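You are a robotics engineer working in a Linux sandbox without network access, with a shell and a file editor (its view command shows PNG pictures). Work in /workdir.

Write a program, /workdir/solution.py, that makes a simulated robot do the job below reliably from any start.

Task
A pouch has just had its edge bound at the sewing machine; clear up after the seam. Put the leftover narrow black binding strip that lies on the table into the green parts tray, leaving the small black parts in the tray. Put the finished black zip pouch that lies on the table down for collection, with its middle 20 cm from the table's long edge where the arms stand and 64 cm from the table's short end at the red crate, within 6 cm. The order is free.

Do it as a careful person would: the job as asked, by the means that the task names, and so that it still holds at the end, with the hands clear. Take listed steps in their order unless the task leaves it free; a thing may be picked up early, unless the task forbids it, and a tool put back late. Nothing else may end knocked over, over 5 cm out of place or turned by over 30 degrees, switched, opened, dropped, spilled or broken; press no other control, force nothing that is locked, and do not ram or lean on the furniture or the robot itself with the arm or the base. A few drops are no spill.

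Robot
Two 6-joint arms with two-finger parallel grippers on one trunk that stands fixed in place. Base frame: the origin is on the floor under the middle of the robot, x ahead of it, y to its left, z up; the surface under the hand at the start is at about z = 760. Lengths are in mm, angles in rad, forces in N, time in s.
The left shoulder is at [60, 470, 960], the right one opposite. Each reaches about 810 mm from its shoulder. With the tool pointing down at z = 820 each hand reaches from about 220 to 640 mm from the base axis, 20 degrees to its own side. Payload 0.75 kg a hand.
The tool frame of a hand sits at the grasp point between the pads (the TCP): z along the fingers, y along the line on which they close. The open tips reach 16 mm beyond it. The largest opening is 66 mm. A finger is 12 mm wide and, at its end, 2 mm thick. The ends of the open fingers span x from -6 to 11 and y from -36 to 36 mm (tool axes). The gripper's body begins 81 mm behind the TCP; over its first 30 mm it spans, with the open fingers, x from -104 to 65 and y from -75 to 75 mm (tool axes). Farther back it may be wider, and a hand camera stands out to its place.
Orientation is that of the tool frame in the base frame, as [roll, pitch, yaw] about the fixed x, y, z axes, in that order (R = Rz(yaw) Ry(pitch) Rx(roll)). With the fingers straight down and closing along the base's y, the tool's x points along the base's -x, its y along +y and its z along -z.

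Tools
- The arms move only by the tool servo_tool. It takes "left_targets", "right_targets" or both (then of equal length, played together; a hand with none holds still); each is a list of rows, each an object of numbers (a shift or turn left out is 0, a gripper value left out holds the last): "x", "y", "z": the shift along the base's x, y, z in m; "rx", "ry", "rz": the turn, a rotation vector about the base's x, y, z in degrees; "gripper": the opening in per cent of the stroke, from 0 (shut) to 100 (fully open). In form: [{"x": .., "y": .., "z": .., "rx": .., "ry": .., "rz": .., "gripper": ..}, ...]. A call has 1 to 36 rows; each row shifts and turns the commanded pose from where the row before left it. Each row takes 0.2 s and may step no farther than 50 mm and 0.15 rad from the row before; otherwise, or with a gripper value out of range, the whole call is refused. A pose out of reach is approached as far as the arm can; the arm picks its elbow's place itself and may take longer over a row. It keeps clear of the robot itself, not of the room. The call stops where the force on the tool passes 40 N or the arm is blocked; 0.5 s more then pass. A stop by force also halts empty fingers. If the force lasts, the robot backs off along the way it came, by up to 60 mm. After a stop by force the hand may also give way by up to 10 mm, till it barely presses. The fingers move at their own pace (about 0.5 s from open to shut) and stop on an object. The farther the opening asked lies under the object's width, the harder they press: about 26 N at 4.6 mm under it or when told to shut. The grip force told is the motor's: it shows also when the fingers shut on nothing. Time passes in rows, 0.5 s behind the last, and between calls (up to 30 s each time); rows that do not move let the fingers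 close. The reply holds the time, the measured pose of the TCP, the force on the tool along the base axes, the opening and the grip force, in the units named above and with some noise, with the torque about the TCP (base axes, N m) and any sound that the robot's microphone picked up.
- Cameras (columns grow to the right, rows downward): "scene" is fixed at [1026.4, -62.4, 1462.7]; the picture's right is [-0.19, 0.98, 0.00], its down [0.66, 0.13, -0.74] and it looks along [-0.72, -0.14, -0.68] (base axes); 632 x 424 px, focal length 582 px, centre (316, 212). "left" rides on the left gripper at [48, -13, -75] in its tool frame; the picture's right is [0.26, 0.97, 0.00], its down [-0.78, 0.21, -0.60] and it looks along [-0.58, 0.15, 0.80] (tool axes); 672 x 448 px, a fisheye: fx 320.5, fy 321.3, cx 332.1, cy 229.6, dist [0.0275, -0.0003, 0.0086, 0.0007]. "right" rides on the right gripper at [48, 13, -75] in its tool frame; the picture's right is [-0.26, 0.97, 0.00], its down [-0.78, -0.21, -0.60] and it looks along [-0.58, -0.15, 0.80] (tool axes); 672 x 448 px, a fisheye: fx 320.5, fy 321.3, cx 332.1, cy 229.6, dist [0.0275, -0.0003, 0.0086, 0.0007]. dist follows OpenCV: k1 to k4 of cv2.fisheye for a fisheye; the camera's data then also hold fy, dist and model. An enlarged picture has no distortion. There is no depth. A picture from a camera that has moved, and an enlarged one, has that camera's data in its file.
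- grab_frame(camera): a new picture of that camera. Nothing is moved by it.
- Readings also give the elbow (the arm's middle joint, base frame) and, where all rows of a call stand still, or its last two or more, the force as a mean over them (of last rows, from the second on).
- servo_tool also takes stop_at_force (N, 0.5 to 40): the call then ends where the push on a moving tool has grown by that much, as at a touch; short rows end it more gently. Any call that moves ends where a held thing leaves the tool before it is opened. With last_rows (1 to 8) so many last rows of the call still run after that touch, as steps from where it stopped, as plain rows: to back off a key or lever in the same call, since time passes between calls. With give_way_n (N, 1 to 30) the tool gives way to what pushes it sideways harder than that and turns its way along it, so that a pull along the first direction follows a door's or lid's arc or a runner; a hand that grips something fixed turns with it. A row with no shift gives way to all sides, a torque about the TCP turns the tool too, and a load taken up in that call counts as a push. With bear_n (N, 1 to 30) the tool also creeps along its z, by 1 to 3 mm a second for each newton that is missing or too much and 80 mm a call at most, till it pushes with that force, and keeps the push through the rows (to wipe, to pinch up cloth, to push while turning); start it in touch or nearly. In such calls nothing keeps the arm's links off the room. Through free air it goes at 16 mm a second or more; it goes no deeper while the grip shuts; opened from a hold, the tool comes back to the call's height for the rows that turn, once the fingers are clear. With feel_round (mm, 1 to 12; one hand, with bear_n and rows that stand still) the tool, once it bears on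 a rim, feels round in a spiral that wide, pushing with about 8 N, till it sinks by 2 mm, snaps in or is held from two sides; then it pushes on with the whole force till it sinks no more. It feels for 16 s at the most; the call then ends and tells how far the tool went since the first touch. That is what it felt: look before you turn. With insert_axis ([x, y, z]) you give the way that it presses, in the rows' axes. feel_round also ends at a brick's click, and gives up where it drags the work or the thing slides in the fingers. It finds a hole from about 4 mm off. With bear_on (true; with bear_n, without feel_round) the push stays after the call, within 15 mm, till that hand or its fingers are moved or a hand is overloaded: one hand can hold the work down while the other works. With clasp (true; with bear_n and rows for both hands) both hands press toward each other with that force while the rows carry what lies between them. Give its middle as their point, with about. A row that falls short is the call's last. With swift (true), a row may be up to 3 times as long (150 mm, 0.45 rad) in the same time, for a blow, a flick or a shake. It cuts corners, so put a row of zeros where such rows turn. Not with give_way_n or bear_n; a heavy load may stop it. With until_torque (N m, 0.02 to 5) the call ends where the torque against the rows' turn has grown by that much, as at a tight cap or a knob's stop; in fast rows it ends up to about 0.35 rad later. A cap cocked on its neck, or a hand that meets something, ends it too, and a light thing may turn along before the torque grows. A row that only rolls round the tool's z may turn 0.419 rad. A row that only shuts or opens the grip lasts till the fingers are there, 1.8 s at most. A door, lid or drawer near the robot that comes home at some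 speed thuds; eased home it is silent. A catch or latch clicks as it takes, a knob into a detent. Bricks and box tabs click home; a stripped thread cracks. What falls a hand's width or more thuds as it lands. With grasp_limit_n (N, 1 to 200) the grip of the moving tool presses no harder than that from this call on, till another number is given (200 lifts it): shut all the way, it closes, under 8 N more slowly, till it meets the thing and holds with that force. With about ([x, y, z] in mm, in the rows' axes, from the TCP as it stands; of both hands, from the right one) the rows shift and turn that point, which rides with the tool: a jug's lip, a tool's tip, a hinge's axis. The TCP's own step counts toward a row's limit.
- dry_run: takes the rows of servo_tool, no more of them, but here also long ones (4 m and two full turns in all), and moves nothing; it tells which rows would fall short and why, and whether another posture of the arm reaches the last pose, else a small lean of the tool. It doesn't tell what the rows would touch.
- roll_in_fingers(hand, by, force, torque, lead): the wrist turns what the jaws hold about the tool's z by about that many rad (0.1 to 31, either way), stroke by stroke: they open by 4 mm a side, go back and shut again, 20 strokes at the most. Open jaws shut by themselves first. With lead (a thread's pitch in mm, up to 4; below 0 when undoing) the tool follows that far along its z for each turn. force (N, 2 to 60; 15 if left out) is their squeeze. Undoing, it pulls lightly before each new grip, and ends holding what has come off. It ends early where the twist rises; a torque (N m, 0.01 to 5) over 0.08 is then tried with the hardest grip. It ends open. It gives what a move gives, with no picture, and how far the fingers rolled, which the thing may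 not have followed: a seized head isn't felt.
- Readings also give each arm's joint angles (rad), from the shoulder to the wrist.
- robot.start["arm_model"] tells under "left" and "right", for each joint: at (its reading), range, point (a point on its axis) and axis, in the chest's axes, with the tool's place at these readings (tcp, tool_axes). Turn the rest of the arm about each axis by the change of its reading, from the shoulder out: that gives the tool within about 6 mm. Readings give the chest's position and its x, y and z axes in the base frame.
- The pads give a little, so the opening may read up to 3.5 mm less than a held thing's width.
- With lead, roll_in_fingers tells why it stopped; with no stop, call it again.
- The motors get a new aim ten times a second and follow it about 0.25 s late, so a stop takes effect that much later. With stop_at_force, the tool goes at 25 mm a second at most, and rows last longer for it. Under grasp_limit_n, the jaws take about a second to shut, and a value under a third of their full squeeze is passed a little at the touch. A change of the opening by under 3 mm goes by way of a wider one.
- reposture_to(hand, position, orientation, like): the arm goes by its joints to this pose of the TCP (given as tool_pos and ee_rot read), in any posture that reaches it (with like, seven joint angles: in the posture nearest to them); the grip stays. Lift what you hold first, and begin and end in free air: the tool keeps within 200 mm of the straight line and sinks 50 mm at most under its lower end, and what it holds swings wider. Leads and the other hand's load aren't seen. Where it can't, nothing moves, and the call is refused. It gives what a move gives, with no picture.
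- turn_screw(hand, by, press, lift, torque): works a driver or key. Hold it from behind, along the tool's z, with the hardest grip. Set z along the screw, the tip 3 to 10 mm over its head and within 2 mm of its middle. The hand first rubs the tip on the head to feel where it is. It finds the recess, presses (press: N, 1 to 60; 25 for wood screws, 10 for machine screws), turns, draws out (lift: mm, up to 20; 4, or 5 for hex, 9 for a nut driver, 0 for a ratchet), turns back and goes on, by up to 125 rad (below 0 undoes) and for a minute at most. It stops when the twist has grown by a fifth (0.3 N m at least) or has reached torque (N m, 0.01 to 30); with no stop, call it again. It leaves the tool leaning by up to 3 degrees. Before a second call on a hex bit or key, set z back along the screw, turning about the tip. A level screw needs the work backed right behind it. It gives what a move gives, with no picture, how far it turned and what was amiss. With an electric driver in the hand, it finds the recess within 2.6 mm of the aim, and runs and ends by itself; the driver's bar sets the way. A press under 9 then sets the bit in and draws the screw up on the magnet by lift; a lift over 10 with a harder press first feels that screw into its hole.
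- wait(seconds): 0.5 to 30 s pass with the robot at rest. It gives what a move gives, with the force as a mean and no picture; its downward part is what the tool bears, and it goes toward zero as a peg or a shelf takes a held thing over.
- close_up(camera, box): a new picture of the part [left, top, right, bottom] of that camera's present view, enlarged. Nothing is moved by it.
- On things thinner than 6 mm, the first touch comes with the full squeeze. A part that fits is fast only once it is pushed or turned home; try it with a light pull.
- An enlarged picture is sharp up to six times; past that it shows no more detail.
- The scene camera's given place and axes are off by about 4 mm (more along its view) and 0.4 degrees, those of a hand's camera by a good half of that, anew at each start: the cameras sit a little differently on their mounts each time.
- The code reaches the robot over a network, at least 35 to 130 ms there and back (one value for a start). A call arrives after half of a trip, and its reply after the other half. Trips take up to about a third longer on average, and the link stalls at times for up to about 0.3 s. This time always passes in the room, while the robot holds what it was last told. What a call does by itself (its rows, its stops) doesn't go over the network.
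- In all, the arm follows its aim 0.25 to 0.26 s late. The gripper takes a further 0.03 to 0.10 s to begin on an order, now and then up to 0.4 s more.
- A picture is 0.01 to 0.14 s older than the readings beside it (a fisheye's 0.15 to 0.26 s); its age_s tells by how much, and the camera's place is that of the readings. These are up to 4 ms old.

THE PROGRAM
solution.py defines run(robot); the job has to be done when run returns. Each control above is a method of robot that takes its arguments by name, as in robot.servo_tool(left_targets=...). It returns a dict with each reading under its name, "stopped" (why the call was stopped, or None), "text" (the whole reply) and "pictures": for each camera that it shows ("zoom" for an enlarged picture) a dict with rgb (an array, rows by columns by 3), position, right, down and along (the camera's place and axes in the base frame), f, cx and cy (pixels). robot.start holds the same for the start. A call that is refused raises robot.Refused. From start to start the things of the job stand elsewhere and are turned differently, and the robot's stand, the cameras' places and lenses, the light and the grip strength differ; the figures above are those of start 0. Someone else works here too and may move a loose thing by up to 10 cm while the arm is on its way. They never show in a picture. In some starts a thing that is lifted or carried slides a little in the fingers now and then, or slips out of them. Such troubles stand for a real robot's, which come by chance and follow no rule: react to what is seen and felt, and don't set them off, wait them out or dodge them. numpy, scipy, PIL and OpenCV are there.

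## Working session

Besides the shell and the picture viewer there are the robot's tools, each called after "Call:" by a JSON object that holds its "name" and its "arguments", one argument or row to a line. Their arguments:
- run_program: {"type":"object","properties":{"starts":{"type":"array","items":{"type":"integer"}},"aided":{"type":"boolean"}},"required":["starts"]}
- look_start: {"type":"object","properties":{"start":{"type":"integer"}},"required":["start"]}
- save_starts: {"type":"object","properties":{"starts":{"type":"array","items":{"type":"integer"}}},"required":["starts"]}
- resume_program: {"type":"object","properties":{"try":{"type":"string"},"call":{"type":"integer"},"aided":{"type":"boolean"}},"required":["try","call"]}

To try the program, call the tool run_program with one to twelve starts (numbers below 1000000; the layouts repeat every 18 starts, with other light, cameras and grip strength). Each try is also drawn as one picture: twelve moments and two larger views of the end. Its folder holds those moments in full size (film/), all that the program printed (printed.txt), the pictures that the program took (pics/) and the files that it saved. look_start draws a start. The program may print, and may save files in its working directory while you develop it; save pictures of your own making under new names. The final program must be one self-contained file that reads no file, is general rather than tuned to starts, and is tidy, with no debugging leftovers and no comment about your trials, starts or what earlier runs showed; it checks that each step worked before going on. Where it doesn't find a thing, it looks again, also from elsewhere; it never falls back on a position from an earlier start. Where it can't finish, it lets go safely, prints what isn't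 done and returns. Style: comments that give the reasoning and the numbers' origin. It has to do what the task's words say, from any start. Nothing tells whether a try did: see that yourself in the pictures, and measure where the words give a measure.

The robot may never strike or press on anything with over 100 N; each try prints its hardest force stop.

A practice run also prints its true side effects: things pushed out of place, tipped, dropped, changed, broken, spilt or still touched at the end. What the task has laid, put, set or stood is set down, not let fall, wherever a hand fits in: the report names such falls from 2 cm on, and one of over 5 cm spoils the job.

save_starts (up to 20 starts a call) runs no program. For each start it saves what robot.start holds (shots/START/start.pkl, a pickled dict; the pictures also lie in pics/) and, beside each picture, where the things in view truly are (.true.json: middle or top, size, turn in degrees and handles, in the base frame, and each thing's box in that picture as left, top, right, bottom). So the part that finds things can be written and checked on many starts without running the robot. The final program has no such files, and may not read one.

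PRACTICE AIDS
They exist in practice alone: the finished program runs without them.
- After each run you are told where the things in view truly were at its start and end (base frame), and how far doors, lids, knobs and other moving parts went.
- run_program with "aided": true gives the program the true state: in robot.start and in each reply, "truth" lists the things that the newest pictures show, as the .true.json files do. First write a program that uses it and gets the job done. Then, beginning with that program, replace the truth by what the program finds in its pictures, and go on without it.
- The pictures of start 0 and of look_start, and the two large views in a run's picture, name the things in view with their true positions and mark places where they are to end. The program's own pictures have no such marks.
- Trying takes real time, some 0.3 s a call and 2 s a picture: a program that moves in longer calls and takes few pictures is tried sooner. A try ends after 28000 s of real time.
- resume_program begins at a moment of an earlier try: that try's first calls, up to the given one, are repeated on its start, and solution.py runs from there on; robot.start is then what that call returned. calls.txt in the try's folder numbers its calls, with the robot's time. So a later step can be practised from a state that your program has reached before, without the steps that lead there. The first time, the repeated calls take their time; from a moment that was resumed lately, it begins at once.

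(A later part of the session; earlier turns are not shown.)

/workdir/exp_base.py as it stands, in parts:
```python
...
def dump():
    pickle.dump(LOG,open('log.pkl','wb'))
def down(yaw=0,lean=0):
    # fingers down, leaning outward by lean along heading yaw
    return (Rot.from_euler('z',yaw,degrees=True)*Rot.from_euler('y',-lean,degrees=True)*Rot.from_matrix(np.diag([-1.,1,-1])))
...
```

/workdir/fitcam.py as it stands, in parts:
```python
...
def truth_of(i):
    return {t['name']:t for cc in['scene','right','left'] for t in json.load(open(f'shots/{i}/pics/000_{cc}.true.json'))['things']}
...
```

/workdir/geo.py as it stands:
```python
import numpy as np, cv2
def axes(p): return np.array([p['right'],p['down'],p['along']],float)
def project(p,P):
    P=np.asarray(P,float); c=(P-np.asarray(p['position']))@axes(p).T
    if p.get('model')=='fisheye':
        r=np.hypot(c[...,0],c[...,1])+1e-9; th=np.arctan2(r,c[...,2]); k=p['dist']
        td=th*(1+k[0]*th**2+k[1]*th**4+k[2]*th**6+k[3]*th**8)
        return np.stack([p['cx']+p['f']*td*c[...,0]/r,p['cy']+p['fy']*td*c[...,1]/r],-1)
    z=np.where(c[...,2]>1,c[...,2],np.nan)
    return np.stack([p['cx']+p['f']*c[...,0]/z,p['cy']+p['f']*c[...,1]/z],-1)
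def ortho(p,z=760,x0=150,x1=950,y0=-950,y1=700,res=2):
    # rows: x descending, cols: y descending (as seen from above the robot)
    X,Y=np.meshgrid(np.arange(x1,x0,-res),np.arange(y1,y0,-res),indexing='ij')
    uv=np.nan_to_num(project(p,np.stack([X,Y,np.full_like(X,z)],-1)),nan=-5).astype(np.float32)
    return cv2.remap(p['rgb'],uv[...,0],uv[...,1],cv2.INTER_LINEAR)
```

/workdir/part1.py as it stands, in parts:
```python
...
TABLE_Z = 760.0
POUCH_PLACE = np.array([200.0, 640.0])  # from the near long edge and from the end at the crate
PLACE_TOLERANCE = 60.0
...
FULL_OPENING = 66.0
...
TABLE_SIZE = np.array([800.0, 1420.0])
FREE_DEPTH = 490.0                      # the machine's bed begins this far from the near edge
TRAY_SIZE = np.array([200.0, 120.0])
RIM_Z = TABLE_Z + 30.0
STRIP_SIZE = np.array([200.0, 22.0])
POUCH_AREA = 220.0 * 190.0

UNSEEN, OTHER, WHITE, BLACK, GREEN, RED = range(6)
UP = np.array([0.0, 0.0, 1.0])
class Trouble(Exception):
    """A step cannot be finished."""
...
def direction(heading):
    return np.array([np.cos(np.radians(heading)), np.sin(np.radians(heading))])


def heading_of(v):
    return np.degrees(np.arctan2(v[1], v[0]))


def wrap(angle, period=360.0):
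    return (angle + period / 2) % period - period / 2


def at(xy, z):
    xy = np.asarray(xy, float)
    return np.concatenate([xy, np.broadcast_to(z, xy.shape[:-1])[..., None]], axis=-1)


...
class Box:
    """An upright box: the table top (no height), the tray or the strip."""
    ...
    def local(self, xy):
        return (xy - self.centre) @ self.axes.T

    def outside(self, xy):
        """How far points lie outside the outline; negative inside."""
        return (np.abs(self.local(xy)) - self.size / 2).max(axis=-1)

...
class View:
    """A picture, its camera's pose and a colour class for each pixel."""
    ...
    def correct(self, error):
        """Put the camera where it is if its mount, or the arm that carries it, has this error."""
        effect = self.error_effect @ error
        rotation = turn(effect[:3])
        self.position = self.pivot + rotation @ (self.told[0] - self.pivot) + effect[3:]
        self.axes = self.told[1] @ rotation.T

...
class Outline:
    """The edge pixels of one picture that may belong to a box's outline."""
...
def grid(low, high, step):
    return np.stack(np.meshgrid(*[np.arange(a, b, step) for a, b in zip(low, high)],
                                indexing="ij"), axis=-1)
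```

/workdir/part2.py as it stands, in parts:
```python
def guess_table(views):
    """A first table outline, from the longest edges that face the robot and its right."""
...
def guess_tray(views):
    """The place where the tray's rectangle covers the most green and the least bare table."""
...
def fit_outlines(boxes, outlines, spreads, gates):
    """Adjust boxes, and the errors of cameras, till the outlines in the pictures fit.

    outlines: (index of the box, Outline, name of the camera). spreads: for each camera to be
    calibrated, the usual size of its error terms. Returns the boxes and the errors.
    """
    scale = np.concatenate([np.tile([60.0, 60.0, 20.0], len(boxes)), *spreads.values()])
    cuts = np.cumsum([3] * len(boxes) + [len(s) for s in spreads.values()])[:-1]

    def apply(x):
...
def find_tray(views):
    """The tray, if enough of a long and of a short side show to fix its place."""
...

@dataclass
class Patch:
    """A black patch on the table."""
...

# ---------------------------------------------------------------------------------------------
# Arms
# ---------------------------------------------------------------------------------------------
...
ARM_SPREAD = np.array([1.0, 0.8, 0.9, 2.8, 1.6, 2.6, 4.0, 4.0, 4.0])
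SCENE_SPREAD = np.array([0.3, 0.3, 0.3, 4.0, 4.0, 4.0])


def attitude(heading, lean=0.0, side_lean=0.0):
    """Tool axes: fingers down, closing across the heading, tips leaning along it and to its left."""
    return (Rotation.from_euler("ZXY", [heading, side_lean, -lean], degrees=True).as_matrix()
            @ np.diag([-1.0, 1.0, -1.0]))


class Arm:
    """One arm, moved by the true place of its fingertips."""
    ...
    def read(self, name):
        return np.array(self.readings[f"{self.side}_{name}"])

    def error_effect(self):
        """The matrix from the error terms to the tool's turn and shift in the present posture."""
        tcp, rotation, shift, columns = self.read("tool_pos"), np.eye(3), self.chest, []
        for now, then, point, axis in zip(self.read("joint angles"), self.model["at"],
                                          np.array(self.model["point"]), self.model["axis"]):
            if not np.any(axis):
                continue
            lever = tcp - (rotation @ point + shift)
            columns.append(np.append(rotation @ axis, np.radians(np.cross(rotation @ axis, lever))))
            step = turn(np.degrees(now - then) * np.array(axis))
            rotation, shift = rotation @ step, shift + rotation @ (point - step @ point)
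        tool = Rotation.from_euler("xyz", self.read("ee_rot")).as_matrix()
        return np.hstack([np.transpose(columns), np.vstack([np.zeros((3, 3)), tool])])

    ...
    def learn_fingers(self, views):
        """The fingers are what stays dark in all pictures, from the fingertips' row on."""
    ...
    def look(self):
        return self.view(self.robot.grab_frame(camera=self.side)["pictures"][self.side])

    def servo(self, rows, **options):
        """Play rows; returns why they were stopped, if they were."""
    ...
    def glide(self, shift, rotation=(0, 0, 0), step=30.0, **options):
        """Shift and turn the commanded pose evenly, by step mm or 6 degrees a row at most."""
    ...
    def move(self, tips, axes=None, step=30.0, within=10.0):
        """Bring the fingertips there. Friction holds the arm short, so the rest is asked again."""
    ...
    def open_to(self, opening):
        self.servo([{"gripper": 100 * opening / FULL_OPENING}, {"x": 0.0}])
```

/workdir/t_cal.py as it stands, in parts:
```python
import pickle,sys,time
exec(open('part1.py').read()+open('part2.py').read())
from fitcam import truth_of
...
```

```bash
cd /workdir && cp part2.py part2_old.py && python - <<'EOF'
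s=open('part2.py').read()
a=s.index('@dataclass\nclass Patch:'); b=s.index('# ---------------------------------------------------------------------------------------------\n# Arms')
new='''def crate_end(views, table):
    """-1 or 1: the short end of the table beyond which the red crate shows; None if it doesn't."""
    beyond = grid([-TABLE_SIZE[0] / 2, 10], [TABLE_SIZE[0] / 2, 500], 10.0) + [0, TABLE_SIZE[1] / 2]
    red = {end: max((view.top_down(table.centre + (beyond * [1, end]) @ table.axes) == RED).sum()
                    for view in views) for end in (-1, 1)}
    end = max(red, key=red.get)
    return end if red[end] > 50 else None


@dataclass
class Patch:
    """A black patch, seen from above."""
    points: np.ndarray
    area: float
    width: float   # of the largest circle in it
    whole: bool    # table or tray shows nearly all round it

    @property
    def hull(self):
        return cv2.convexHull(self.points.astype(np.float32))[:, 0]

    @property
    def centre(self):
        moments = cv2.moments(self.hull)
        return np.array([moments["m10"], moments["m01"]]) / moments["m00"]

    @property
    def heading(self):
        return long_axis(self.points)

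    def ends(self, heading):
        return np.percentile(self.points @ direction(heading), [0.3, 99.7])

    def course(self, xy):
        """The point of the patch's middle line next to xy, and the line's heading there."""
        near = self.points[np.linalg.norm(self.points - xy, axis=1) < 32]
        if len(near) < 60:
            return None
        middle, heading = near.mean(axis=0), long_axis(near)
        return middle + (xy - middle) @ direction(heading) * direction(heading), heading


def long_axis(points):
    return heading_of(np.linalg.svd(points - points.mean(axis=0), full_matrices=False)[2][0])


def black_patches(views, table, tray):
    """What is black on the table or in the tray. If any view shows a place bare, it is bare."""
    step = 2.0
    xy = grid(table.centre - TABLE_SIZE / 2 - 100, table.centre + TABLE_SIZE / 2 + 100, step)
    seen = np.array([view.top_down(xy) for view in views])
    bare = np.isin(seen, [WHITE, OTHER, GREEN]).any(axis=0)
    depth = table.local(xy)[..., 0] + TABLE_SIZE[0] / 2
    ground = (table.outside(xy) < -8) & (depth < FREE_DEPTH) | (tray.outside(xy) < -3)
    black = (seen == BLACK).any(axis=0) & ~bare & ground
    # Opening drops hairlines and the thin frames of the small parts; filling takes in the label.
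    labels, _ = ndimage.label(ndimage.binary_fill_holes(ndimage.binary_opening(black)))
    patches = []
    for k in np.flatnonzero(np.bincount(labels.ravel())[1:] * step ** 2 > 800) + 1:
        mask = (labels == k).astype(np.uint8)
        ring = cv2.dilate(mask, np.ones((5, 5))) > cv2.dilate(mask, np.ones((3, 3)))
        width = 2 * step * cv2.distanceTransform(mask, cv2.DIST_L2, 5).max()
        patches.append(Patch(xy[mask > 0], mask.sum() * step ** 2, width, bare[ring].mean() > 0.93))
    return patches


def find_strip(patches):
    """The long narrow patch; one that shows whole goes before a part of something."""
    narrow = [p for p in patches if 12 < p.width < 45 and np.ptp(p.ends(p.heading)) > 60]
    for patch in narrow:
        patch.whole &= patch.area > 0.5 * STRIP_SIZE.prod()
    return max(narrow, key=lambda p: (p.whole, p.area), default=None)


def find_pouch(patches):
    """The broad patch; one that shows whole goes before a part of something."""
    broad = [p for p in patches if p.width > 45 and p.area > 0.15 * POUCH_AREA]
    for patch in broad:
        patch.whole &= 0.4 < cv2.contourArea(patch.hull) / POUCH_AREA < 1.5
    return max(broad, key=lambda p: (p.whole, p.area), default=None)


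'''
s=s[:a]+new+s[b:]
s=s.replace('''SCENE_SPREAD = np.array([0.3, 0.3, 0.3, 4.0, 4.0, 4.0])
''','''SCENE_SPREAD = np.array([0.3, 0.3, 0.3, 4.0, 4.0, 4.0])
# From the arm model: the wrist lies 216 behind the fingertips and at most 606 from the shoulder.
# Over the last 30 of that, the arm sags and its friction reads as a large force.
WRIST = 216.0
REACH = 578.0
''')
s=s.replace('''    def error_effect(self):''','''    def reaches(self, tips, axes):
        return np.linalg.norm(tips - WRIST * axes[:, 2] - self.shoulder) < REACH

    def bearing(self, xy):
        return heading_of(xy - self.shoulder[:2])

    def outward(self, xy, heading):
        """Of the two headings of a line through xy, the one that leads away from the shoulder."""
        return self.bearing(xy) + wrap(heading - self.bearing(xy), 180)

    def vantage(self, xy, heading, height):
        """The steepest pose in reach that shows xy just above the gap between the fingertips."""
        sight = np.array([-37.0, 13.0 if self.side == "left" else -13.0, 91.0])
        for lean in range(-10, 60, 5):
            axes = attitude(heading, lean)
            ray, camera = axes @ sight, axes @ [48.0, -sight[1], -91.0]
            tips = at(xy, TABLE_Z) - camera - ray * (height + camera[2]) / -ray[2]
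            if self.reaches(tips, axes):
                return tips, axes
        return None

    def error_effect(self):''',1)
s+='''
    def rise(self, z):
        tips, _ = self.pose()
        if tips[2] < z - 15:
            self.move(at(tips[:2], z), step=15, within=15)

    def travel(self, tips, axes, within=15.0):
        """Go there by a way that stays over everything on the table."""
        self.rise(CLEAR_Z)
        if tips[2] < CLEAR_Z and np.linalg.norm(tips[:2] - self.pose()[0][:2]) > 40:
            self.move(at(tips[:2], CLEAR_Z), axes, step=40, within=25)
        self.move(tips, axes, step=40, within=within)

    def park(self):
        """Out of the other arm's way, with the camera on the middle of the table."""
        left = np.sign(self.shoulder[1])
        self.travel(np.array([330.0, 420.0 * left, 1000.0]), attitude(-70 * left, 10), within=30)

    def touch_down(self):
        """Lower the fingertips till they meet something, and return their height."""
        self.glide([0, 0, TABLE_Z - 20 - self.pose()[0][2]], step=5, stop_at_force=6)
        return self.pose()[0][2]

    @property
    def holds(self):
        """Shut on nothing the opening reads 0; on the strip 1.2 or more, on the pouch about 4."""
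        return 0.5 < self.read("opening") < 20
'''
open('part2.py','w').write(s)
s=open('part1.py').read()
s=s.replace('''POUCH_AREA = 220.0 * 190.0
''','''POUCH_AREA = 220.0 * 190.0
CLEAR_Z = TABLE_Z + 120.0               # the tallest loose thing, a brush, is 80 high
''')
open('part1.py','w').write(s)
EOF
cat > part3.py <<'EOF'


# ---------------------------------------------------------------------------------------------
# Plans
# ---------------------------------------------------------------------------------------------

SHORT_END = 55.0
TWIST = 12.0


@dataclass
class Carry:
    """How one arm takes the strip and lays it down."""
    arm: Arm
    grip: np.ndarray
    heading: float
    lean: float
    path: list = None
    lay_axes: np.ndarray = None

    def aim(self, place):
        """Plan the way down into a place; False if that is out of reach."""
        heading = self.arm.outward(place.centre, place.heading)
        last = SHORT_END - (TRAY_SIZE[0] / 2 - 3)
        floor = place.top - 14 if place.top > TABLE_Z else TABLE_Z + 7
        self.path = [at(place.centre + (last + ahead) * direction(heading), z)
                     for ahead, z in ((35, RIM_Z + 125), (-15, RIM_Z + 28), (12, RIM_Z + 18), (10, floor))]
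        for side_lean in (0, 8, -8, 16, -16):
            self.lay_axes = attitude(heading - TWIST, self.lean, side_lean)
            if all(self.arm.reaches(tips, self.lay_axes) for tips in self.path):
                return True
        return False


def carries(arms, strip, most_lean):
    """The ways to pinch the strip near the end next to the arm, the most upright first."""
    for lean, arm in itertools.product(range(0, most_lean + 1, 5), arms):
        along = arm.outward(strip.centre, strip.heading)
        depth = strip.points @ direction(along) - strip.ends(along)[0]
        course = strip.course(strip.points[np.abs(depth - SHORT_END) < 4].mean(axis=0))
        if course is None:
            continue
        grip, heading = course[0], along + wrap(course[1] - along, 180)
        if arm.reaches(at(grip, TABLE_Z), attitude(heading, lean)):
            yield Carry(arm, grip, heading, lean)


def plan_carry(arms, strip, place, most_lean=30):
    return next((carry for carry in carries(arms, strip, most_lean) if carry.aim(place)), None)


def strip_at(place):
    """The patch that the strip would make, laid flat there."""
    points = place.centre + grid(-STRIP_SIZE / 2, STRIP_SIZE / 2, 2.0).reshape(-1, 2) @ place.axes
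    return Patch(points, STRIP_SIZE.prod(), STRIP_SIZE[1], True)


def plan_relay(arms, strip, table, tray, views):
    """A carry to a bare place on the table from which the strip can be taken on to the tray."""
    places = [Box(xy, heading, STRIP_SIZE + 70) for heading in range(-75, 90, 15)
              for xy in grid([320, -240], [560, 241], 30.0).reshape(-1, 2)]
    places.sort(key=lambda place: np.linalg.norm(place.centre - strip.centre))
    free = []
    for place in places:
        points = place.centre + grid(-place.size / 2, place.size / 2 + 1, 15.0).reshape(-1, 2) @ place.axes
        bare = np.any([view.top_down(points) == WHITE for view in views], axis=0)
        own = np.linalg.norm(points[:, None] - strip.points[::10], axis=-1).min(axis=1) < 20
        if (bare | own).all() and table.outside(points).max() < 0 < tray.outside(points).min():
            free.append(place)
    for first_lean, second_lean in ((20, 15), (30, 25), (45, 30)):
        for place in free:
            carry = plan_carry(arms, strip, place, first_lean)
            if carry and plan_carry(arms, strip_at(place), tray, second_lean):
                return carry
    return None


# ---------------------------------------------------------------------------------------------
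# The job
# ---------------------------------------------------------------------------------------------

ATTEMPTS = 7

# Fingertips, heading and lean for the survey. Between them the poses show the table's near edge,
# both its ends and the tray to each hand, in postures different enough to tell its errors apart.
SURVEY = [{"right": ([330, -480, 990], -20, -10), "left": ([380, 100, 990], -60, 10)},
          {"left": ([280, 250, 1030], 0, -10), "right": ([330, -200, 1030], 30, 0)},
          {"left": ([330, 480, 1020], 40, 0), "right": ([380, -100, 990], 60, 10)},
          {"right": ([330, -560, 1020], -50, 0), "left": ([330, 200, 1030], -30, 0)}]


class Job:
    def __init__(self, robot):
        self.robot = robot
        readings = dict(robot.start)
        self.right, self.left = (Arm(robot, side, readings) for side in ("right", "left"))
        self.arms = [self.right, self.left]
        self.scene_error = np.zeros(len(SCENE_SPREAD))
        self.table = self.tray = self.pouch_place = None
        self.overview = []

    # ----- Looking -----

    def look_round(self):
        scene = View(self.robot.grab_frame(camera="scene")["pictures"]["scene"])
        scene.correct(self.scene_error)
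        return {"scene": scene, **{arm.side: arm.look() for arm in self.arms}}

    def survey(self):
        """Find the table, the tray and the cameras' errors, from more poses if need be."""
        pictures = self.robot.start["pictures"]
        rounds = [{"scene": View(pictures["scene"]),
                   **{arm.side: arm.view(pictures[arm.side]) for arm in self.arms}}]
        for poses in SURVEY:
            for side, (tips, heading, lean) in poses.items():
                getattr(self, side).travel(np.array(tips, float), attitude(heading, lean), within=30)
            rounds.append(self.look_round())
            if len(rounds) >= 3 and self.calibrate(rounds):
                return
        raise Trouble("the table, the crate and the tray were not all found")

    def calibrate(self, rounds):
        for arm in self.arms:
            arm.learn_fingers([views[arm.side] for views in rounds])
        every = [view for views in rounds for view in views.values()]
        boxes, outlines = [guess_table(every)], []
        if boxes[0] is None:
            return False
        for views in rounds:
            outlines += [(0, Outline(view, True), name) for name, view in views.items()]
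            tray = guess_tray(views.values())  # anew for each round: someone may move it
            if tray is not None:
                outlines += [(len(boxes), Outline(view, False), name) for name, view in views.items()]
                boxes.append(tray)
        spreads = {"scene": SCENE_SPREAD, "right": ARM_SPREAD, "left": ARM_SPREAD}
        boxes, errors = fit_outlines(boxes, outlines, spreads, gates=(8, 5, 3, 1.5, 1))
        table, end = boxes[0], crate_end(every, boxes[0])
        support = sum(outline.support() for k, outline, _ in outlines if k == 0)
        if end is None or len(boxes) == 1 or min(support[2], support[2 - end]) < 20:
            return False
        self.table, self.tray, self.overview = table, boxes[-1], every
        self.pouch_place = table.centre + ((TABLE_SIZE / 2 - POUCH_PLACE) * [-1, end]) @ table.axes
        self.scene_error = errors["scene"]
        for arm in self.arms:
            arm.error = errors[arm.side]
        return True

    def make_room(self, arm):
        for other in self.arms:
            if other is not arm:
                other.park()

    def look_at(self, arm, xy, heading, height=170.0):
        """A picture of a place from this arm or, if it cannot get one, from the other."""
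        for arm in sorted(self.arms, key=lambda other: other is not arm):
            for turned in (arm.outward(xy, heading), arm.bearing(xy)):
                pose = arm.vantage(xy, turned, height)
                if pose is not None:
                    self.make_room(arm)
                    arm.travel(*pose, within=20)
                    return arm.look()
        raise Trouble(f"no hand can look at {np.round(xy)}")

    def patches(self, *views):
        return black_patches(views, self.table, self.tray)

    def nearer(self, xy):
        return min(self.arms, key=lambda arm: np.linalg.norm(xy - arm.shoulder[:2]))

    def search(self, find, hint, arm, height):
        """Look at the hint, follow what shows in part, then go over the table till all of it shows."""
        sweep = [(self.table.centre + np.array([-170, y]) @ self.table.axes, 0.0)
                 for y in (0, -250, 250, -500, 500)]
        for xy, heading in ([(hint.centre, hint.heading)] if hint else []) + sweep:
            for glance in range(3):
                view = self.look_at(arm or self.nearer(xy), xy, heading, height + 40 * glance)
                patch = find(self.patches(view))
                if patch is None:
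                    break
                if patch.whole:
                    return patch
                xy, heading = patch.centre, patch.heading
            arm = None
        return None

    def look_at_tray(self, arm):
        """Measure the tray with the hand that is to work at it; returns that picture."""
        for glance in range(4):
            view = self.look_at(arm, self.tray.centre, self.tray.heading + 25 * (glance // 2), 170 + 30 * glance)
            tray = find_tray([view])
            if tray is not None and np.linalg.norm(tray.centre - self.tray.centre) < 25:
                self.tray = tray
                return view
            self.tray = tray or find_tray(self.look_round().values()) or self.tray
        raise Trouble("the tray is not to be seen")

    # ----- The strip -----

    def plan(self, strip):
        carry = (plan_carry(self.arms, strip, self.tray)
                 or plan_relay(self.arms, strip, self.table, self.tray, self.overview))
        if carry is None:
            raise Trouble("no hand can take the strip from where it lies")
        return carry

    def stow_strip(self):
        hint = find_strip(self.patches(*self.overview[-2:])) or find_strip(self.patches(*self.overview))
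        arm = self.plan(hint).arm if hint else self.right
        for attempt in range(ATTEMPTS):
            view = self.look_at_tray(arm)
            if self.strip_is_in(view):
                return
            strip = self.search(find_strip, hint, arm, 170)
            if strip is None:
                raise Trouble("the strip is not to be seen")
            carry = self.plan(strip)
            arm, hint = carry.arm, strip
            if self.pinch_strip(carry, attempt):
                self.lay_strip(carry)
                hint = strip_at(Box(carry.path[-1][:2], heading_of(-carry.lay_axes[:, 0]), STRIP_SIZE))
            self.let_go(arm)
        raise Trouble("the strip is not in the tray")

    def strip_is_in(self, view):
        strip = find_strip(self.patches(view))
        return strip is not None and (self.tray.outside(strip.points) < 0).mean() > 0.5

    def pinch_strip(self, carry, attempt):
        """Straddle the strip, press both fingertips on the table and shut them."""
        arm = carry.arm
        self.make_room(arm)
        arm.travel(at(carry.grip, TABLE_Z + 50), attitude(carry.heading, carry.lean), within=6)
        strip = find_strip(self.patches(arm.look()))
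        course = strip and strip.course(carry.grip)
        if (not course or np.linalg.norm(course[0] - carry.grip) > 15
                or abs(wrap(course[1] - carry.heading, 180)) > 15):
            return False
        arm.open_to(44)
        arm.move(at(course[0], TABLE_Z + 22), attitude(carry.heading, carry.lean), step=10, within=4)
        for _ in range(3):
            if arm.touch_down() < TABLE_Z + 6:
                break
        else:
            return False
        arm.servo([{"z": -0.004}, {"z": -0.004}, {"z": -0.002}, {"x": 0.0}, {"gripper": 0.0}, {"x": 0.0}])
        return arm.holds

    def lay_strip(self, carry):
        arm = carry.arm
        arm.rise(carry.path[0][2])
        if not arm.holds:
            return
        arm.move(carry.path[0], carry.lay_axes, step=20, within=8)
        tray = find_tray(self.look_round().values())
        if tray is not None and (np.linalg.norm(tray.centre - self.tray.centre) > 12
                                 or abs(wrap(tray.heading - self.tray.heading, 180)) > 8):
            self.tray = tray
            carry.aim(tray)
        for tips in carry.path:
            if not arm.holds:
                return
            arm.move(tips, carry.lay_axes, step=10, within=5)

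    def let_go(self, arm):
        if arm.read("opening") < 30:
            arm.open_to(34)
        arm.rise(CLEAR_Z)
        arm.open_to(FULL_OPENING)

    # ----- The pouch -----

    def place_pouch(self):
        hint = find_pouch(self.patches(*self.overview))
        for attempt in range(ATTEMPTS):
            pouch = self.search(find_pouch, hint, None, 300)
            if pouch is None:
                raise Trouble("the pouch is not to be seen")
            if np.linalg.norm(pouch.centre - self.pouch_place) < PLACE_TOLERANCE / 2:
                return
            arm, hint = self.nearer(pouch.centre), pouch
            self.make_room(arm)
            lean = next(lean for lean in range(0, 45, 5) if all(
                arm.reaches(at(xy, z), attitude(0, lean)) for xy in (pouch.centre, self.pouch_place) for z in (TABLE_Z, CLEAR_Z)))
            axes = attitude(0, lean)
            arm.travel(at(pouch.centre, TABLE_Z + 55), axes, within=6)
            arm.touch_down()
            arm.servo([{"z": -0.003}, {"z": -0.003}, {"x": 0.0}, {"gripper": 0.0}, {"x": 0.0}])
            if arm.holds:
                arm.rise(CLEAR_Z)
                arm.move(at(self.pouch_place, TABLE_Z + 105), step=15, within=8)
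                arm.move(at(self.pouch_place, TABLE_Z + 18), step=10, within=5)
                hint = Patch(pouch.points + self.pouch_place - pouch.centre, pouch.area, pouch.width, False)
            arm.open_to(FULL_OPENING)
            self.let_go(arm)
        raise Trouble("the pouch is not at its place")


def run(robot):
    job = Job(robot)
    job.survey()
    for step in (job.stow_strip, job.place_pouch):
        try:
            step()
        except Trouble as trouble:
            print("Not done:", trouble)
            for arm in job.arms:
                job.let_go(arm)
    for arm in job.arms:
        arm.park()
EOF
cat > dbg.py <<'EOF'


import pickle as _pk, time as _tm
_LOG=[]
class _Spy:
    def __init__(s,r): s._r=r; s.start=r.start; s.Refused=r.Refused; _LOG.append(('start',{},r.start))
    def __getattr__(s,n):
        f=getattr(s._r,n)
        def g(**k):
            r=f(**k); _LOG.append((n,k,r)); return r
        return g
_NOTES=[]; _EV=[]
def _fmt(x):
    if isinstance(x,(np.ndarray,float)): return str(np.round(x,1))
    if isinstance(x,Arm): return x.side
    if isinstance(x,Box): return f'Box({np.round(x.centre)},{x.heading:.1f})'
    if isinstance(x,Patch): return f'Patch({np.round(x.centre)},{x.heading:.0f},a{x.area:.0f},w{x.width:.0f},{x.whole})'
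    if isinstance(x,Carry): return f'Carry({x.arm.side},{np.round(x.grip)},h{x.heading:.0f},l{x.lean},to{np.round(x.path[-1]) if x.path else None})'
    if isinstance(x,View): return 'view'
    if isinstance(x,(list,dict)): return '..'
    if callable(x): return x.__name__
    return str(x)
def note(*a): _NOTES.append(f'[{len(_LOG)-1}] '+' '.join(_fmt(x) for x in a))
def truth(name):
    for n,k,r in _LOG[::-1]:
        for t in r.get('truth') or []:
            if name in t['name']: return t
_JOB=[]
def _wrap(name):
    f=getattr(Job,name)
    def g(self,*a,**k):
        _JOB[:]=[self]; i=len(_LOG)-1; t=_tm.process_time()
        try: r=f(self,*a,**k)
        except Exception as e: note(name,*a,'from',i,'RAISED',repr(e)); raise
        note(name,*a,'from',i,'->',r,*([self.tray] if 'tray' in name or name=='calibrate' else []),*([self.pouch_place] if name=='calibrate' else []),f'cpu{_tm.process_time()-t:.1f}')
        _EV.append((name,i,len(_LOG)-1,_fmt(r),self.tray and (self.tray.centre,self.tray.heading)))
        return r
    setattr(Job,name,g)
for _n in vars(Job).copy():
    if not _n.startswith('_') and callable(getattr(Job,_n)) and _n not in('patches','nearer','make_room','look_round','look_at'): _wrap(_n)
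_run=run
def run(robot):
    try: _run(_Spy(robot))
    finally:
        j=_JOB[0] if _JOB else None
        st=j and dict(table=j.table and (j.table.centre,j.table.heading),scene=j.scene_error,err={a.side:a.error for a in j.arms},fingers={a.side:a.fingers for a in j.arms},place=j.pouch_place,ev=_EV)
        _pk.dump(_LOG,open('log.pkl','wb')); _pk.dump(st,open('state.pkl','wb')); open('notes.txt','w').write('\n'.join(_NOTES)+'\n')
EOF
cat > t_plan.py <<'EOF'
import pickle,time
exec(open('part1.py').read()+open('part2.py').read()+open('part3.py').read())
from fitcam import truth_of
class R: pass
class V:
    def top_down(s,p): return np.full(len(p),WHITE)
for i in range(18):
    rb=R(); rb.start=pickle.load(open(f'shots/{i}/start.pkl','rb')); T=truth_of(i); j=Job(rb)
    s=np.array(T['binding strip at the needle']['centre'][:2]); t=T['green parts tray']; tray=Box(np.array(t['centre'][:2]),t['yaw'],TRAY_SIZE,RIM_Z)
    table=Box(s+[152,-11],0,TABLE_SIZE); strip=strip_at(Box(s,-3,STRIP_SIZE)); t0=time.time()
    c=plan_carry(j.arms,strip,tray); k='direct'
    if not c: c=plan_relay(j.arms,strip,table,tray,[V()]); k='relay'
    print(i,s,tray.centre,tray.heading,k,c and (c.arm.side,c.lean,Rotation.from_matrix(c.lay_axes@np.diag([-1,1,-1])).as_euler('ZXY',degrees=True).round().tolist(),c.path[-1].round().tolist()),round(time.time()-t0,2))
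EOF
python t_plan.py
```

```text
0 [ 498. -119.] [451.  47.] 8.0 direct ('right', 20, [-4.0, 16.0, -20.0], [419.0, 43.0, 776.0]) 0.03
1 [498. -69.] [397.  68.] -158.0 direct ('right', 15, [10.0, 16.0, -15.0], [367.0, 56.0, 776.0]) 0.06
2 [498. -19.] [515. 164.] 166.0 direct ('left', 25, [-26.0, 0.0, -25.0], [484.0, 172.0, 776.0]) 0.03
3 [ 548. -119.] [393.  13.] -20.0 direct ('right', 0, [-32.0, 16.0, 0.0], [363.0, 24.0, 776.0]) 0.0
4 [498. -19.] [497. 141.] -97.0 direct ('left', 25, [-109.0, 0.0, -25.0], [501.0, 173.0, 776.0]) 0.05
5 [ 548. -119.] [475.  11.] -16.0 relay ('right', 0, [-42.0, 0.0, 0.0], [412.0, -104.0, 767.0]) 18.1
6 [498. -19.] [474. 137.] -119.0 direct ('left', 25, [-131.0, 0.0, -25.0], [490.0, 165.0, 776.0]) 0.03
7 [548. -69.] [502.  83.] -128.0 relay ('right', 10, [-42.0, 8.0, -10.0], [412.0, -44.0, 767.0]) 4.22
8 [ 548. -119.] [408.  27.] -147.0 direct ('right', 5, [21.0, 16.0, -5.0], [381.0, 10.0, 776.0]) 0.01
9 [ 498. -119.] [412. 116.] 11.0 relay ('right', 0, [108.0, 0.0, 0.0], [456.0, -118.0, 767.0]) 5.17
10 [ 498. -119.] [432.  68.] -106.0 direct ('right', 25, [62.0, 0.0, -25.0], [423.0, 37.0, 776.0]) 0.04
11 [498. -19.] [429. 117.] -4.0 direct ('left', 25, [-16.0, 0.0, -25.0], [397.0, 119.0, 776.0]) 0.04
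12 [ 498. -119.] [507.  40.] 10.0 relay ('right', 0, [123.0, 0.0, 0.0], [433.0, -113.0, 767.0]) 4.95
13 [ 548. -119.] [381.  73.] -2.0 direct ('right', 20, [-14.0, 16.0, -20.0], [349.0, 74.0, 776.0]) 0.03
14 [498. -69.] [428.  86.] -12.0 relay ('right', 0, [-42.0, 0.0, 0.0], [382.0, -44.0, 767.0]) 5.77
15 [498. -69.] [464. 157.] 154.0 relay ('right', 0, [108.0, -8.0, 0.0], [486.0, -88.0, 767.0]) 3.87
16 [498. -19.] [519. 132.] -83.0 direct ('left', 25, [-95.0, 0.0, -25.0], [515.0, 164.0, 776.0]) 0.04
17 [498. -19.] [457. 194.] -17.0 direct ('left', 25, [-29.0, 0.0, -25.0], [426.0, 203.0, 776.0]) 0.02
```

```bash
cd /workdir && cat part1.py part2.py part3.py dbg.py > solution.py && python -c "import ast;ast.parse(open('solution.py').read())"
```

```text
(no output)
```

Call:
{"name": "run_program", "arguments": {
  "starts": [108,109,110,111,112,115],
  "aided": true
}}

```text
start 108: the program ran to its end; ended at 116 s after 65 calls; force stops 0; side effects: none; picture: runs/007_start108/film.png
truly, at the start (base frame, mm): binding strip at the needle middle [498.0, -119.0, 761.0]; green parts tray middle [451.0, 47.0, 775.0], turned 8.0 degrees; pouch at the needle middle [570.0, -440.0, 766.0]; table back strip top [382.0, -130.0, 760.0], turned 90.0 degrees; black strap slider middle [418.0, 69.0, 766.0], turned 119.0 degrees; black strap slider middle [425.0, 17.0, 766.0], turned 8.0 degrees; black strap slider middle [467.0, 76.0, 766.0], turned 156.0 degrees; black strap slider middle [474.0, 24.0, 766.0], turned 45.0 degrees; hand brush middle [428.0, 309.0, 799.0], turned 90.0 degrees; black strap slider middle [517.0, 82.0, 766.0], turned -167.0 degrees; black strap slider middle [524.0, 31.0, 766.0], turned 82.0 degrees
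truly, at the end (base frame, mm): binding strip at the needle middle [442.0, 52.0, 783.0]; green parts tray middle [450.0, 46.0, 775.0], turned 8.0 degrees; pouch at the needle middle [442.0, -184.0, 765.0]; table back strip top [382.0, -130.0, 760.0], turned 90.0 degrees; hand brush middle [428.0, 309.0, 799.0], turned 90.0 degrees; red thread cone middle [610.0, 365.0, 890.0], turned 90.0 degrees; black strap slider middle [417.0, 68.0, 766.0], turned 119.0 degrees; black strap slider middle [467.0, 75.0, 766.0], turned 156.0 degrees
truly, parts that move: bobbin winder latch turns from -35 (shut) to 10 (open) degrees: -35 at the start, -35 to -35 on the way, -35 at the end; bobbin winder spindle turns from 0 (shut) to 360 (open) degrees: 0 at the start, 0 to 0 on the way, 0 at the end; presser foot lifter turns from 0 (shut) to 85 (open) degrees: 84.5 at the start, 84.5 to 84.5 on the way, 84.5 at the end; foot pressure knob turns from -180 (shut) to 180 (open) degrees: 0 at the start, 0 to 0 on the way, 0 at the end; presser foot slides from 0 (shut) to 14 (open) mm: 11.7 at the start, 11.7 to 11.7 on the way, 11.7 at the end; needle lamp switch turns from -40 (shut) to 40 (open) degrees: -40 at the start, -40 to -40 on the way, -40 at the end; bobbin cover plate slides from 0 (shut) to 58 (open) mm: 0 at the start, 0 to 0 on the way, 0 at the end; handwheel turns from 0 (shut) to 360 (open) degrees: 0 at the start, 0 to 0 on the way, 0 at the end

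start 109: the program ran to its end; ended at 208 s after 142 calls; force stops 0; side effects: none; picture: runs/007_start109/film.png
truly, at the start (base frame, mm): binding strip at the needle middle [498.0, -69.0, 761.0]; green parts tray middle [397.0, 68.0, 775.0], turned -158.0 degrees; pouch at the needle middle [570.0, -390.0, 766.0]; table back strip top [382.0, -80.0, 760.0], turned 90.0 degrees; black strap slider middle [369.0, 84.0, 766.0], turned -120.0 degrees; black strap slider middle [322.0, 65.0, 766.0], turned -84.0 degrees; black strap slider middle [388.0, 36.0, 766.0], turned -10.0 degrees; black strap slider middle [342.0, 17.0, 766.0], turned 28.0 degrees; black strap slider middle [415.0, 104.0, 766.0], turned -157.0 degrees; black strap slider middle [435.0, 55.0, 766.0], turned -46.0 degrees; hand brush middle [434.0, 359.0, 799.0], turned 90.0 degrees; red thread cone middle [610.0, 415.0, 890.0], turned 90.0 degrees
truly, at the end (base frame, mm): binding strip at the needle middle [496.0, -44.0, 761.0]; green parts tray middle [397.0, 68.0, 775.0], turned -158.0 degrees; pouch at the needle middle [440.0, -141.0, 765.0]; table back strip top [382.0, -80.0, 760.0], turned 90.0 degrees; hand brush middle [434.0, 359.0, 799.0], turned 90.0 degrees; red thread cone middle [610.0, 415.0, 890.0], turned 90.0 degrees; black strap slider middle [415.0, 104.0, 766.0], turned -157.0 degrees; black strap slider middle [369.0, 84.0, 766.0], turned -120.0 degrees; black strap slider middle [322.0, 65.0, 766.0], turned -84.0 degrees
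truly, parts that move: presser foot lifter turns from 0 (shut) to 85 (open) degrees: 84.5 at the start, 84.5 to 84.5 on the way, 84.5 at the end; foot pressure knob turns from -180 (shut) to 180 (open) degrees: 0 at the start, 0 to 0 on the way, 0 at the end; presser foot slides from 0 (shut) to 14 (open) mm: 11.7 at the start, 11.7 to 11.7 on the way, 11.7 at the end; bobbin cover plate slides from 0 (shut) to 58 (open) mm: 0 at the start, 0 to 0 on the way, 0 at the end; needle lamp switch turns from -40 (shut) to 40 (open) degrees: -40 at the start, -40 to -40 on the way, -40 at the end; thread take-up lever turns from -2 (shut) to 66 (open) degrees: 0 at the start, 0 to 0 on the way, 0 at the end
Not done: the strip is not in the tray

start 110: the program ran to its end; ended at 81 s after 40 calls; force stops 5, the hardest at 65 N; side effects: none; picture: runs/007_start110/film.png
truly, at the start (base frame, mm): binding strip at the needle middle [498.0, -19.0, 761.0]; green parts tray middle [515.0, 164.0, 775.0], turned 166.0 degrees; pouch at the needle middle [570.0, -340.0, 766.0]; table back strip top [382.0, -30.0, 760.0], turned 90.0 degrees; black strap slider middle [441.0, 156.0, 766.0], turned -9.0 degrees; black strap slider middle [454.0, 207.0, 766.0], turned -120.0 degrees; black strap slider middle [489.0, 144.0, 766.0], turned -46.0 degrees; black strap slider middle [502.0, 194.0, 766.0], turned -157.0 degrees; black strap slider middle [538.0, 131.0, 766.0], turned -83.0 degrees; black strap slider middle [551.0, 182.0, 766.0], turned 166.0 degrees; presser foot lifter middle [765.0, -105.0, 902.0], turned to 84.5 degrees (shut 0.0, open 85.0); hand brush middle [518.0, 409.0, 799.0], turned 90.0 degrees
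truly, at the end (base frame, mm): binding strip at the needle middle [488.0, -31.0, 761.0]; green parts tray middle [515.0, 164.0, 775.0], turned 166.0 degrees; pouch at the needle middle [439.0, -85.0, 765.0]; table back strip top [382.0, -30.0, 760.0], turned 90.0 degrees; hand brush middle [518.0, 409.0, 799.0], turned 90.0 degrees; red thread cone middle [610.0, 465.0, 890.0], turned 90.0 degrees; black strap slider middle [454.0, 207.0, 766.0], turned -120.0 degrees; black strap slider middle [502.0, 194.0, 766.0], turned -157.0 degrees; black strap slider middle [441.0, 156.0, 766.0], turned -9.0 degrees; black strap slider middle [489.0, 144.0, 766.0], turned -46.0 degrees; black strap slider middle [551.0, 182.0, 766.0], turned 166.0 degrees; black strap slider middle [538.0, 131.0, 766.0], turned -83.0 degrees
truly, parts that move: presser foot lifter turns from 0 (shut) to 85 (open) degrees: 84.5 at the start, 84.5 to 84.5 on the way, 84.5 at the end; bobbin winder spindle turns from 0 (shut) to 360 (open) degrees: 0 at the start, 0 to 0 on the way, 0 at the end; bobbin winder latch turns from -35 (shut) to 10 (open) degrees: -35 at the start, -35 to -35 on the way, -35 at the end; needle lamp switch turns from -40 (shut) to 40 (open) degrees: -40 at the start, -40 to -40 on the way, -40 at the end; handwheel turns from 0 (shut) to 360 (open) degrees: 0 at the start, 0 to 0 on the way, 0 at the end; foot pressure knob turns from -180 (shut) to 180 (open) degrees: 0 at the start, 0 to 0 on the way, 0 at the end; bobbin cover plate slides from 0 (shut) to 58 (open) mm: 0 at the start, 0 to 0 on the way, 0 at the end; presser foot slides from 0 (shut) to 14 (open) mm: 11.7 at the start, 11.7 to 11.7 on the way, 11.7 at the end
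Not done: the left hand does not get to [602. 603. 930.]

start 111: the program ran to its end; ended at 114 s after 61 calls; force stops 0; side effects: none; picture: runs/007_start111/film.png
truly, at the start (base frame, mm): binding strip at the needle middle [548.0, -119.0, 761.0]; green parts tray middle [393.0, 13.0, 775.0], turned -20.0 degrees; pouch at the needle middle [620.0, -440.0, 766.0]; table back strip top [432.0, -130.0, 760.0], turned 90.0 degrees; black strap slider middle [374.0, 48.0, 766.0], turned 91.0 degrees; black strap slider middle [356.0, -1.0, 766.0], turned -20.0 degrees; black strap slider middle [421.0, 31.0, 766.0], turned 128.0 degrees; black strap slider middle [403.0, -18.0, 766.0], turned 17.0 degrees; black strap slider middle [468.0, 14.0, 766.0], turned 165.0 degrees; black strap slider middle [450.0, -35.0, 766.0], turned 54.0 degrees; hand brush middle [432.0, 270.0, 799.0], turned 90.0 degrees
truly, at the end (base frame, mm): binding strip at the needle middle [383.0, 20.0, 772.0]; green parts tray middle [390.0, 7.0, 775.0], turned -19.0 degrees; pouch at the needle middle [489.0, -191.0, 765.0]; table back strip top [432.0, -130.0, 760.0], turned 90.0 degrees; hand brush middle [432.0, 270.0, 799.0], turned 90.0 degrees; red thread cone middle [660.0, 365.0, 890.0], turned 90.0 degrees
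truly, parts that move: presser foot lifter turns from 0 (shut) to 85 (open) degrees: 84.5 at the start, 84.5 to 84.5 on the way, 84.5 at the end; presser foot slides from 0 (shut) to 14 (open) mm: 11.7 at the start, 11.7 to 11.7 on the way, 11.7 at the end; needle lamp switch turns from -40 (shut) to 40 (open) degrees: -40 at the start, -40 to -40 on the way, -40 at the end; bobbin cover plate slides from 0 (shut) to 58 (open) mm: 0 at the start, 0 to 0 on the way, 0 at the end; needle bar slides from -1 (shut) to 34 (open) mm: 0 at the start, 0 to 0 on the way, 0 at the end; foot pressure knob turns from -180 (shut) to 180 (open) degrees: 0 at the start, 0 to 0 on the way, 0 at the end

start 112: the program ran to its end; ended at 82 s after 41 calls; force stops 0; side effects: cone red was pushed out of place; picture: runs/007_start112/film.png
truly, at the start (base frame, mm): binding strip at the needle middle [498.0, -19.0, 761.0]; green parts tray middle [497.0, 141.0, 775.0], turned -97.0 degrees; pouch at the needle middle [570.0, -340.0, 766.0]; table back strip top [382.0, -30.0, 760.0], turned 90.0 degrees; black strap slider middle [469.0, 124.0, 766.0], turned -60.0 degrees; black strap slider middle [475.0, 174.0, 766.0], turned -97.0 degrees; black strap slider middle [463.0, 75.0, 766.0], turned -23.0 degrees; black strap slider middle [520.0, 118.0, 766.0], turned 51.0 degrees; black strap slider middle [526.0, 168.0, 766.0], turned 14.0 degrees; black strap slider middle [515.0, 68.0, 766.0], turned 88.0 degrees; hand brush middle [382.0, 348.0, 799.0], turned 90.0 degrees; red thread cone middle [610.0, 465.0, 890.0], turned 90.0 degrees; bobbin winder spindle middle [824.0, 235.0, 1014.0], turned to 0.0 degrees (shut 0.0, open 360.0)
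truly, at the end (base frame, mm): binding strip at the needle middle [487.0, -29.0, 761.0]; green parts tray middle [497.0, 141.0, 775.0], turned -97.0 degrees; pouch at the needle middle [441.0, -88.0, 765.0]; table back strip top [382.0, -30.0, 760.0], turned 90.0 degrees; hand brush middle [382.0, 348.0, 799.0], turned 90.0 degrees; red thread cone middle [611.0, 477.0, 890.0], turned -2.0 degrees; black strap slider middle [475.0, 174.0, 766.0], turned -97.0 degrees; black strap slider middle [526.0, 168.0, 766.0], turned 14.0 degrees; black strap slider middle [469.0, 124.0, 766.0], turned -60.0 degrees; black strap slider middle [520.0, 118.0, 766.0], turned 51.0 degrees; black strap slider middle [463.0, 75.0, 766.0], turned -23.0 degrees
truly, parts that move: bobbin winder spindle turns from 0 (shut) to 360 (open) degrees: 0 at the start, 0 to 0 on the way, 0 at the end; presser foot lifter turns from 0 (shut) to 85 (open) degrees: 84.5 at the start, 84.5 to 84.5 on the way, 84.5 at the end; bobbin winder latch turns from -35 (shut) to 10 (open) degrees: -35 at the start, -35 to -35 on the way, -35 at the end; needle lamp switch turns from -40 (shut) to 40 (open) degrees: -40 at the start, -40 to -40 on the way, -40 at the end; handwheel turns from 0 (shut) to 360 (open) degrees: 0 at the start, 0 to 0 on the way, 0 at the end; foot pressure knob turns from -180 (shut) to 180 (open) degrees: 0 at the start, 0 to 0 on the way, 0 at the end; bobbin cover plate slides from 0 (shut) to 58 (open) mm: 0 at the start, 0 to 0 on the way, 0 at the end; presser foot slides from 0 (shut) to 14 (open) mm: 11.7 at the start, 11.7 to 11.7 on the way, 11.7 at the end
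Not done: the left hand does not get to [605. 582. 930.]

start 115: the program ran to its end; ended at 236 s after 112 calls; force stops 0; side effects: none; picture: runs/007_start115/film.png
truly, at the start (base frame, mm): binding strip at the needle middle [548.0, -69.0, 761.0]; green parts tray middle [502.0, 83.0, 775.0], turned -128.0 degrees; pouch at the needle middle [620.0, -390.0, 766.0]; table back strip top [432.0, -80.0, 760.0], turned 90.0 degrees; black strap slider middle [439.0, 44.0, 766.0], turned -54.0 degrees; black strap slider middle [469.0, 83.0, 766.0], turned -91.0 degrees; black strap slider middle [500.0, 123.0, 766.0], turned -128.0 degrees; black strap slider middle [480.0, 12.0, 766.0], turned 57.0 degrees; black strap slider middle [510.0, 51.0, 766.0], turned 20.0 degrees; black strap slider middle [541.0, 91.0, 766.0], turned -17.0 degrees; hand brush middle [552.0, 359.0, 799.0], turned 90.0 degrees
truly, at the end (base frame, mm): binding strip at the needle middle [542.0, -78.0, 761.0]; green parts tray middle [502.0, 83.0, 775.0], turned -128.0 degrees; pouch at the needle middle [486.0, -138.0, 765.0]; table back strip top [432.0, -80.0, 760.0], turned 90.0 degrees; hand brush middle [552.0, 359.0, 799.0], turned 90.0 degrees; red thread cone middle [660.0, 415.0, 890.0], turned 90.0 degrees; black strap slider middle [500.0, 123.0, 766.0], turned -128.0 degrees; black strap slider middle [469.0, 83.0, 766.0], turned -91.0 degrees
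truly, parts that move: presser foot lifter turns from 0 (shut) to 85 (open) degrees: 84.5 at the start, 84.5 to 84.5 on the way, 84.5 at the end; presser foot slides from 0 (shut) to 14 (open) mm: 11.7 at the start, 11.7 to 11.7 on the way, 11.7 at the end; foot pressure knob turns from -180 (shut) to 180 (open) degrees: 0 at the start, 0 to 0 on the way, 0 at the end; bobbin cover plate slides from 0 (shut) to 58 (open) mm: 0 at the start, 0 to 0 on the way, 0 at the end; needle bar slides from -1 (shut) to 34 (open) mm: 0 at the start, 0 to 0 on the way, 0 at the end; needle lamp switch turns from -40 (shut) to 40 (open) degrees: -40 at the start, -40 to -40 on the way, -40 at the end
Not done: the strip is not in the tray
```

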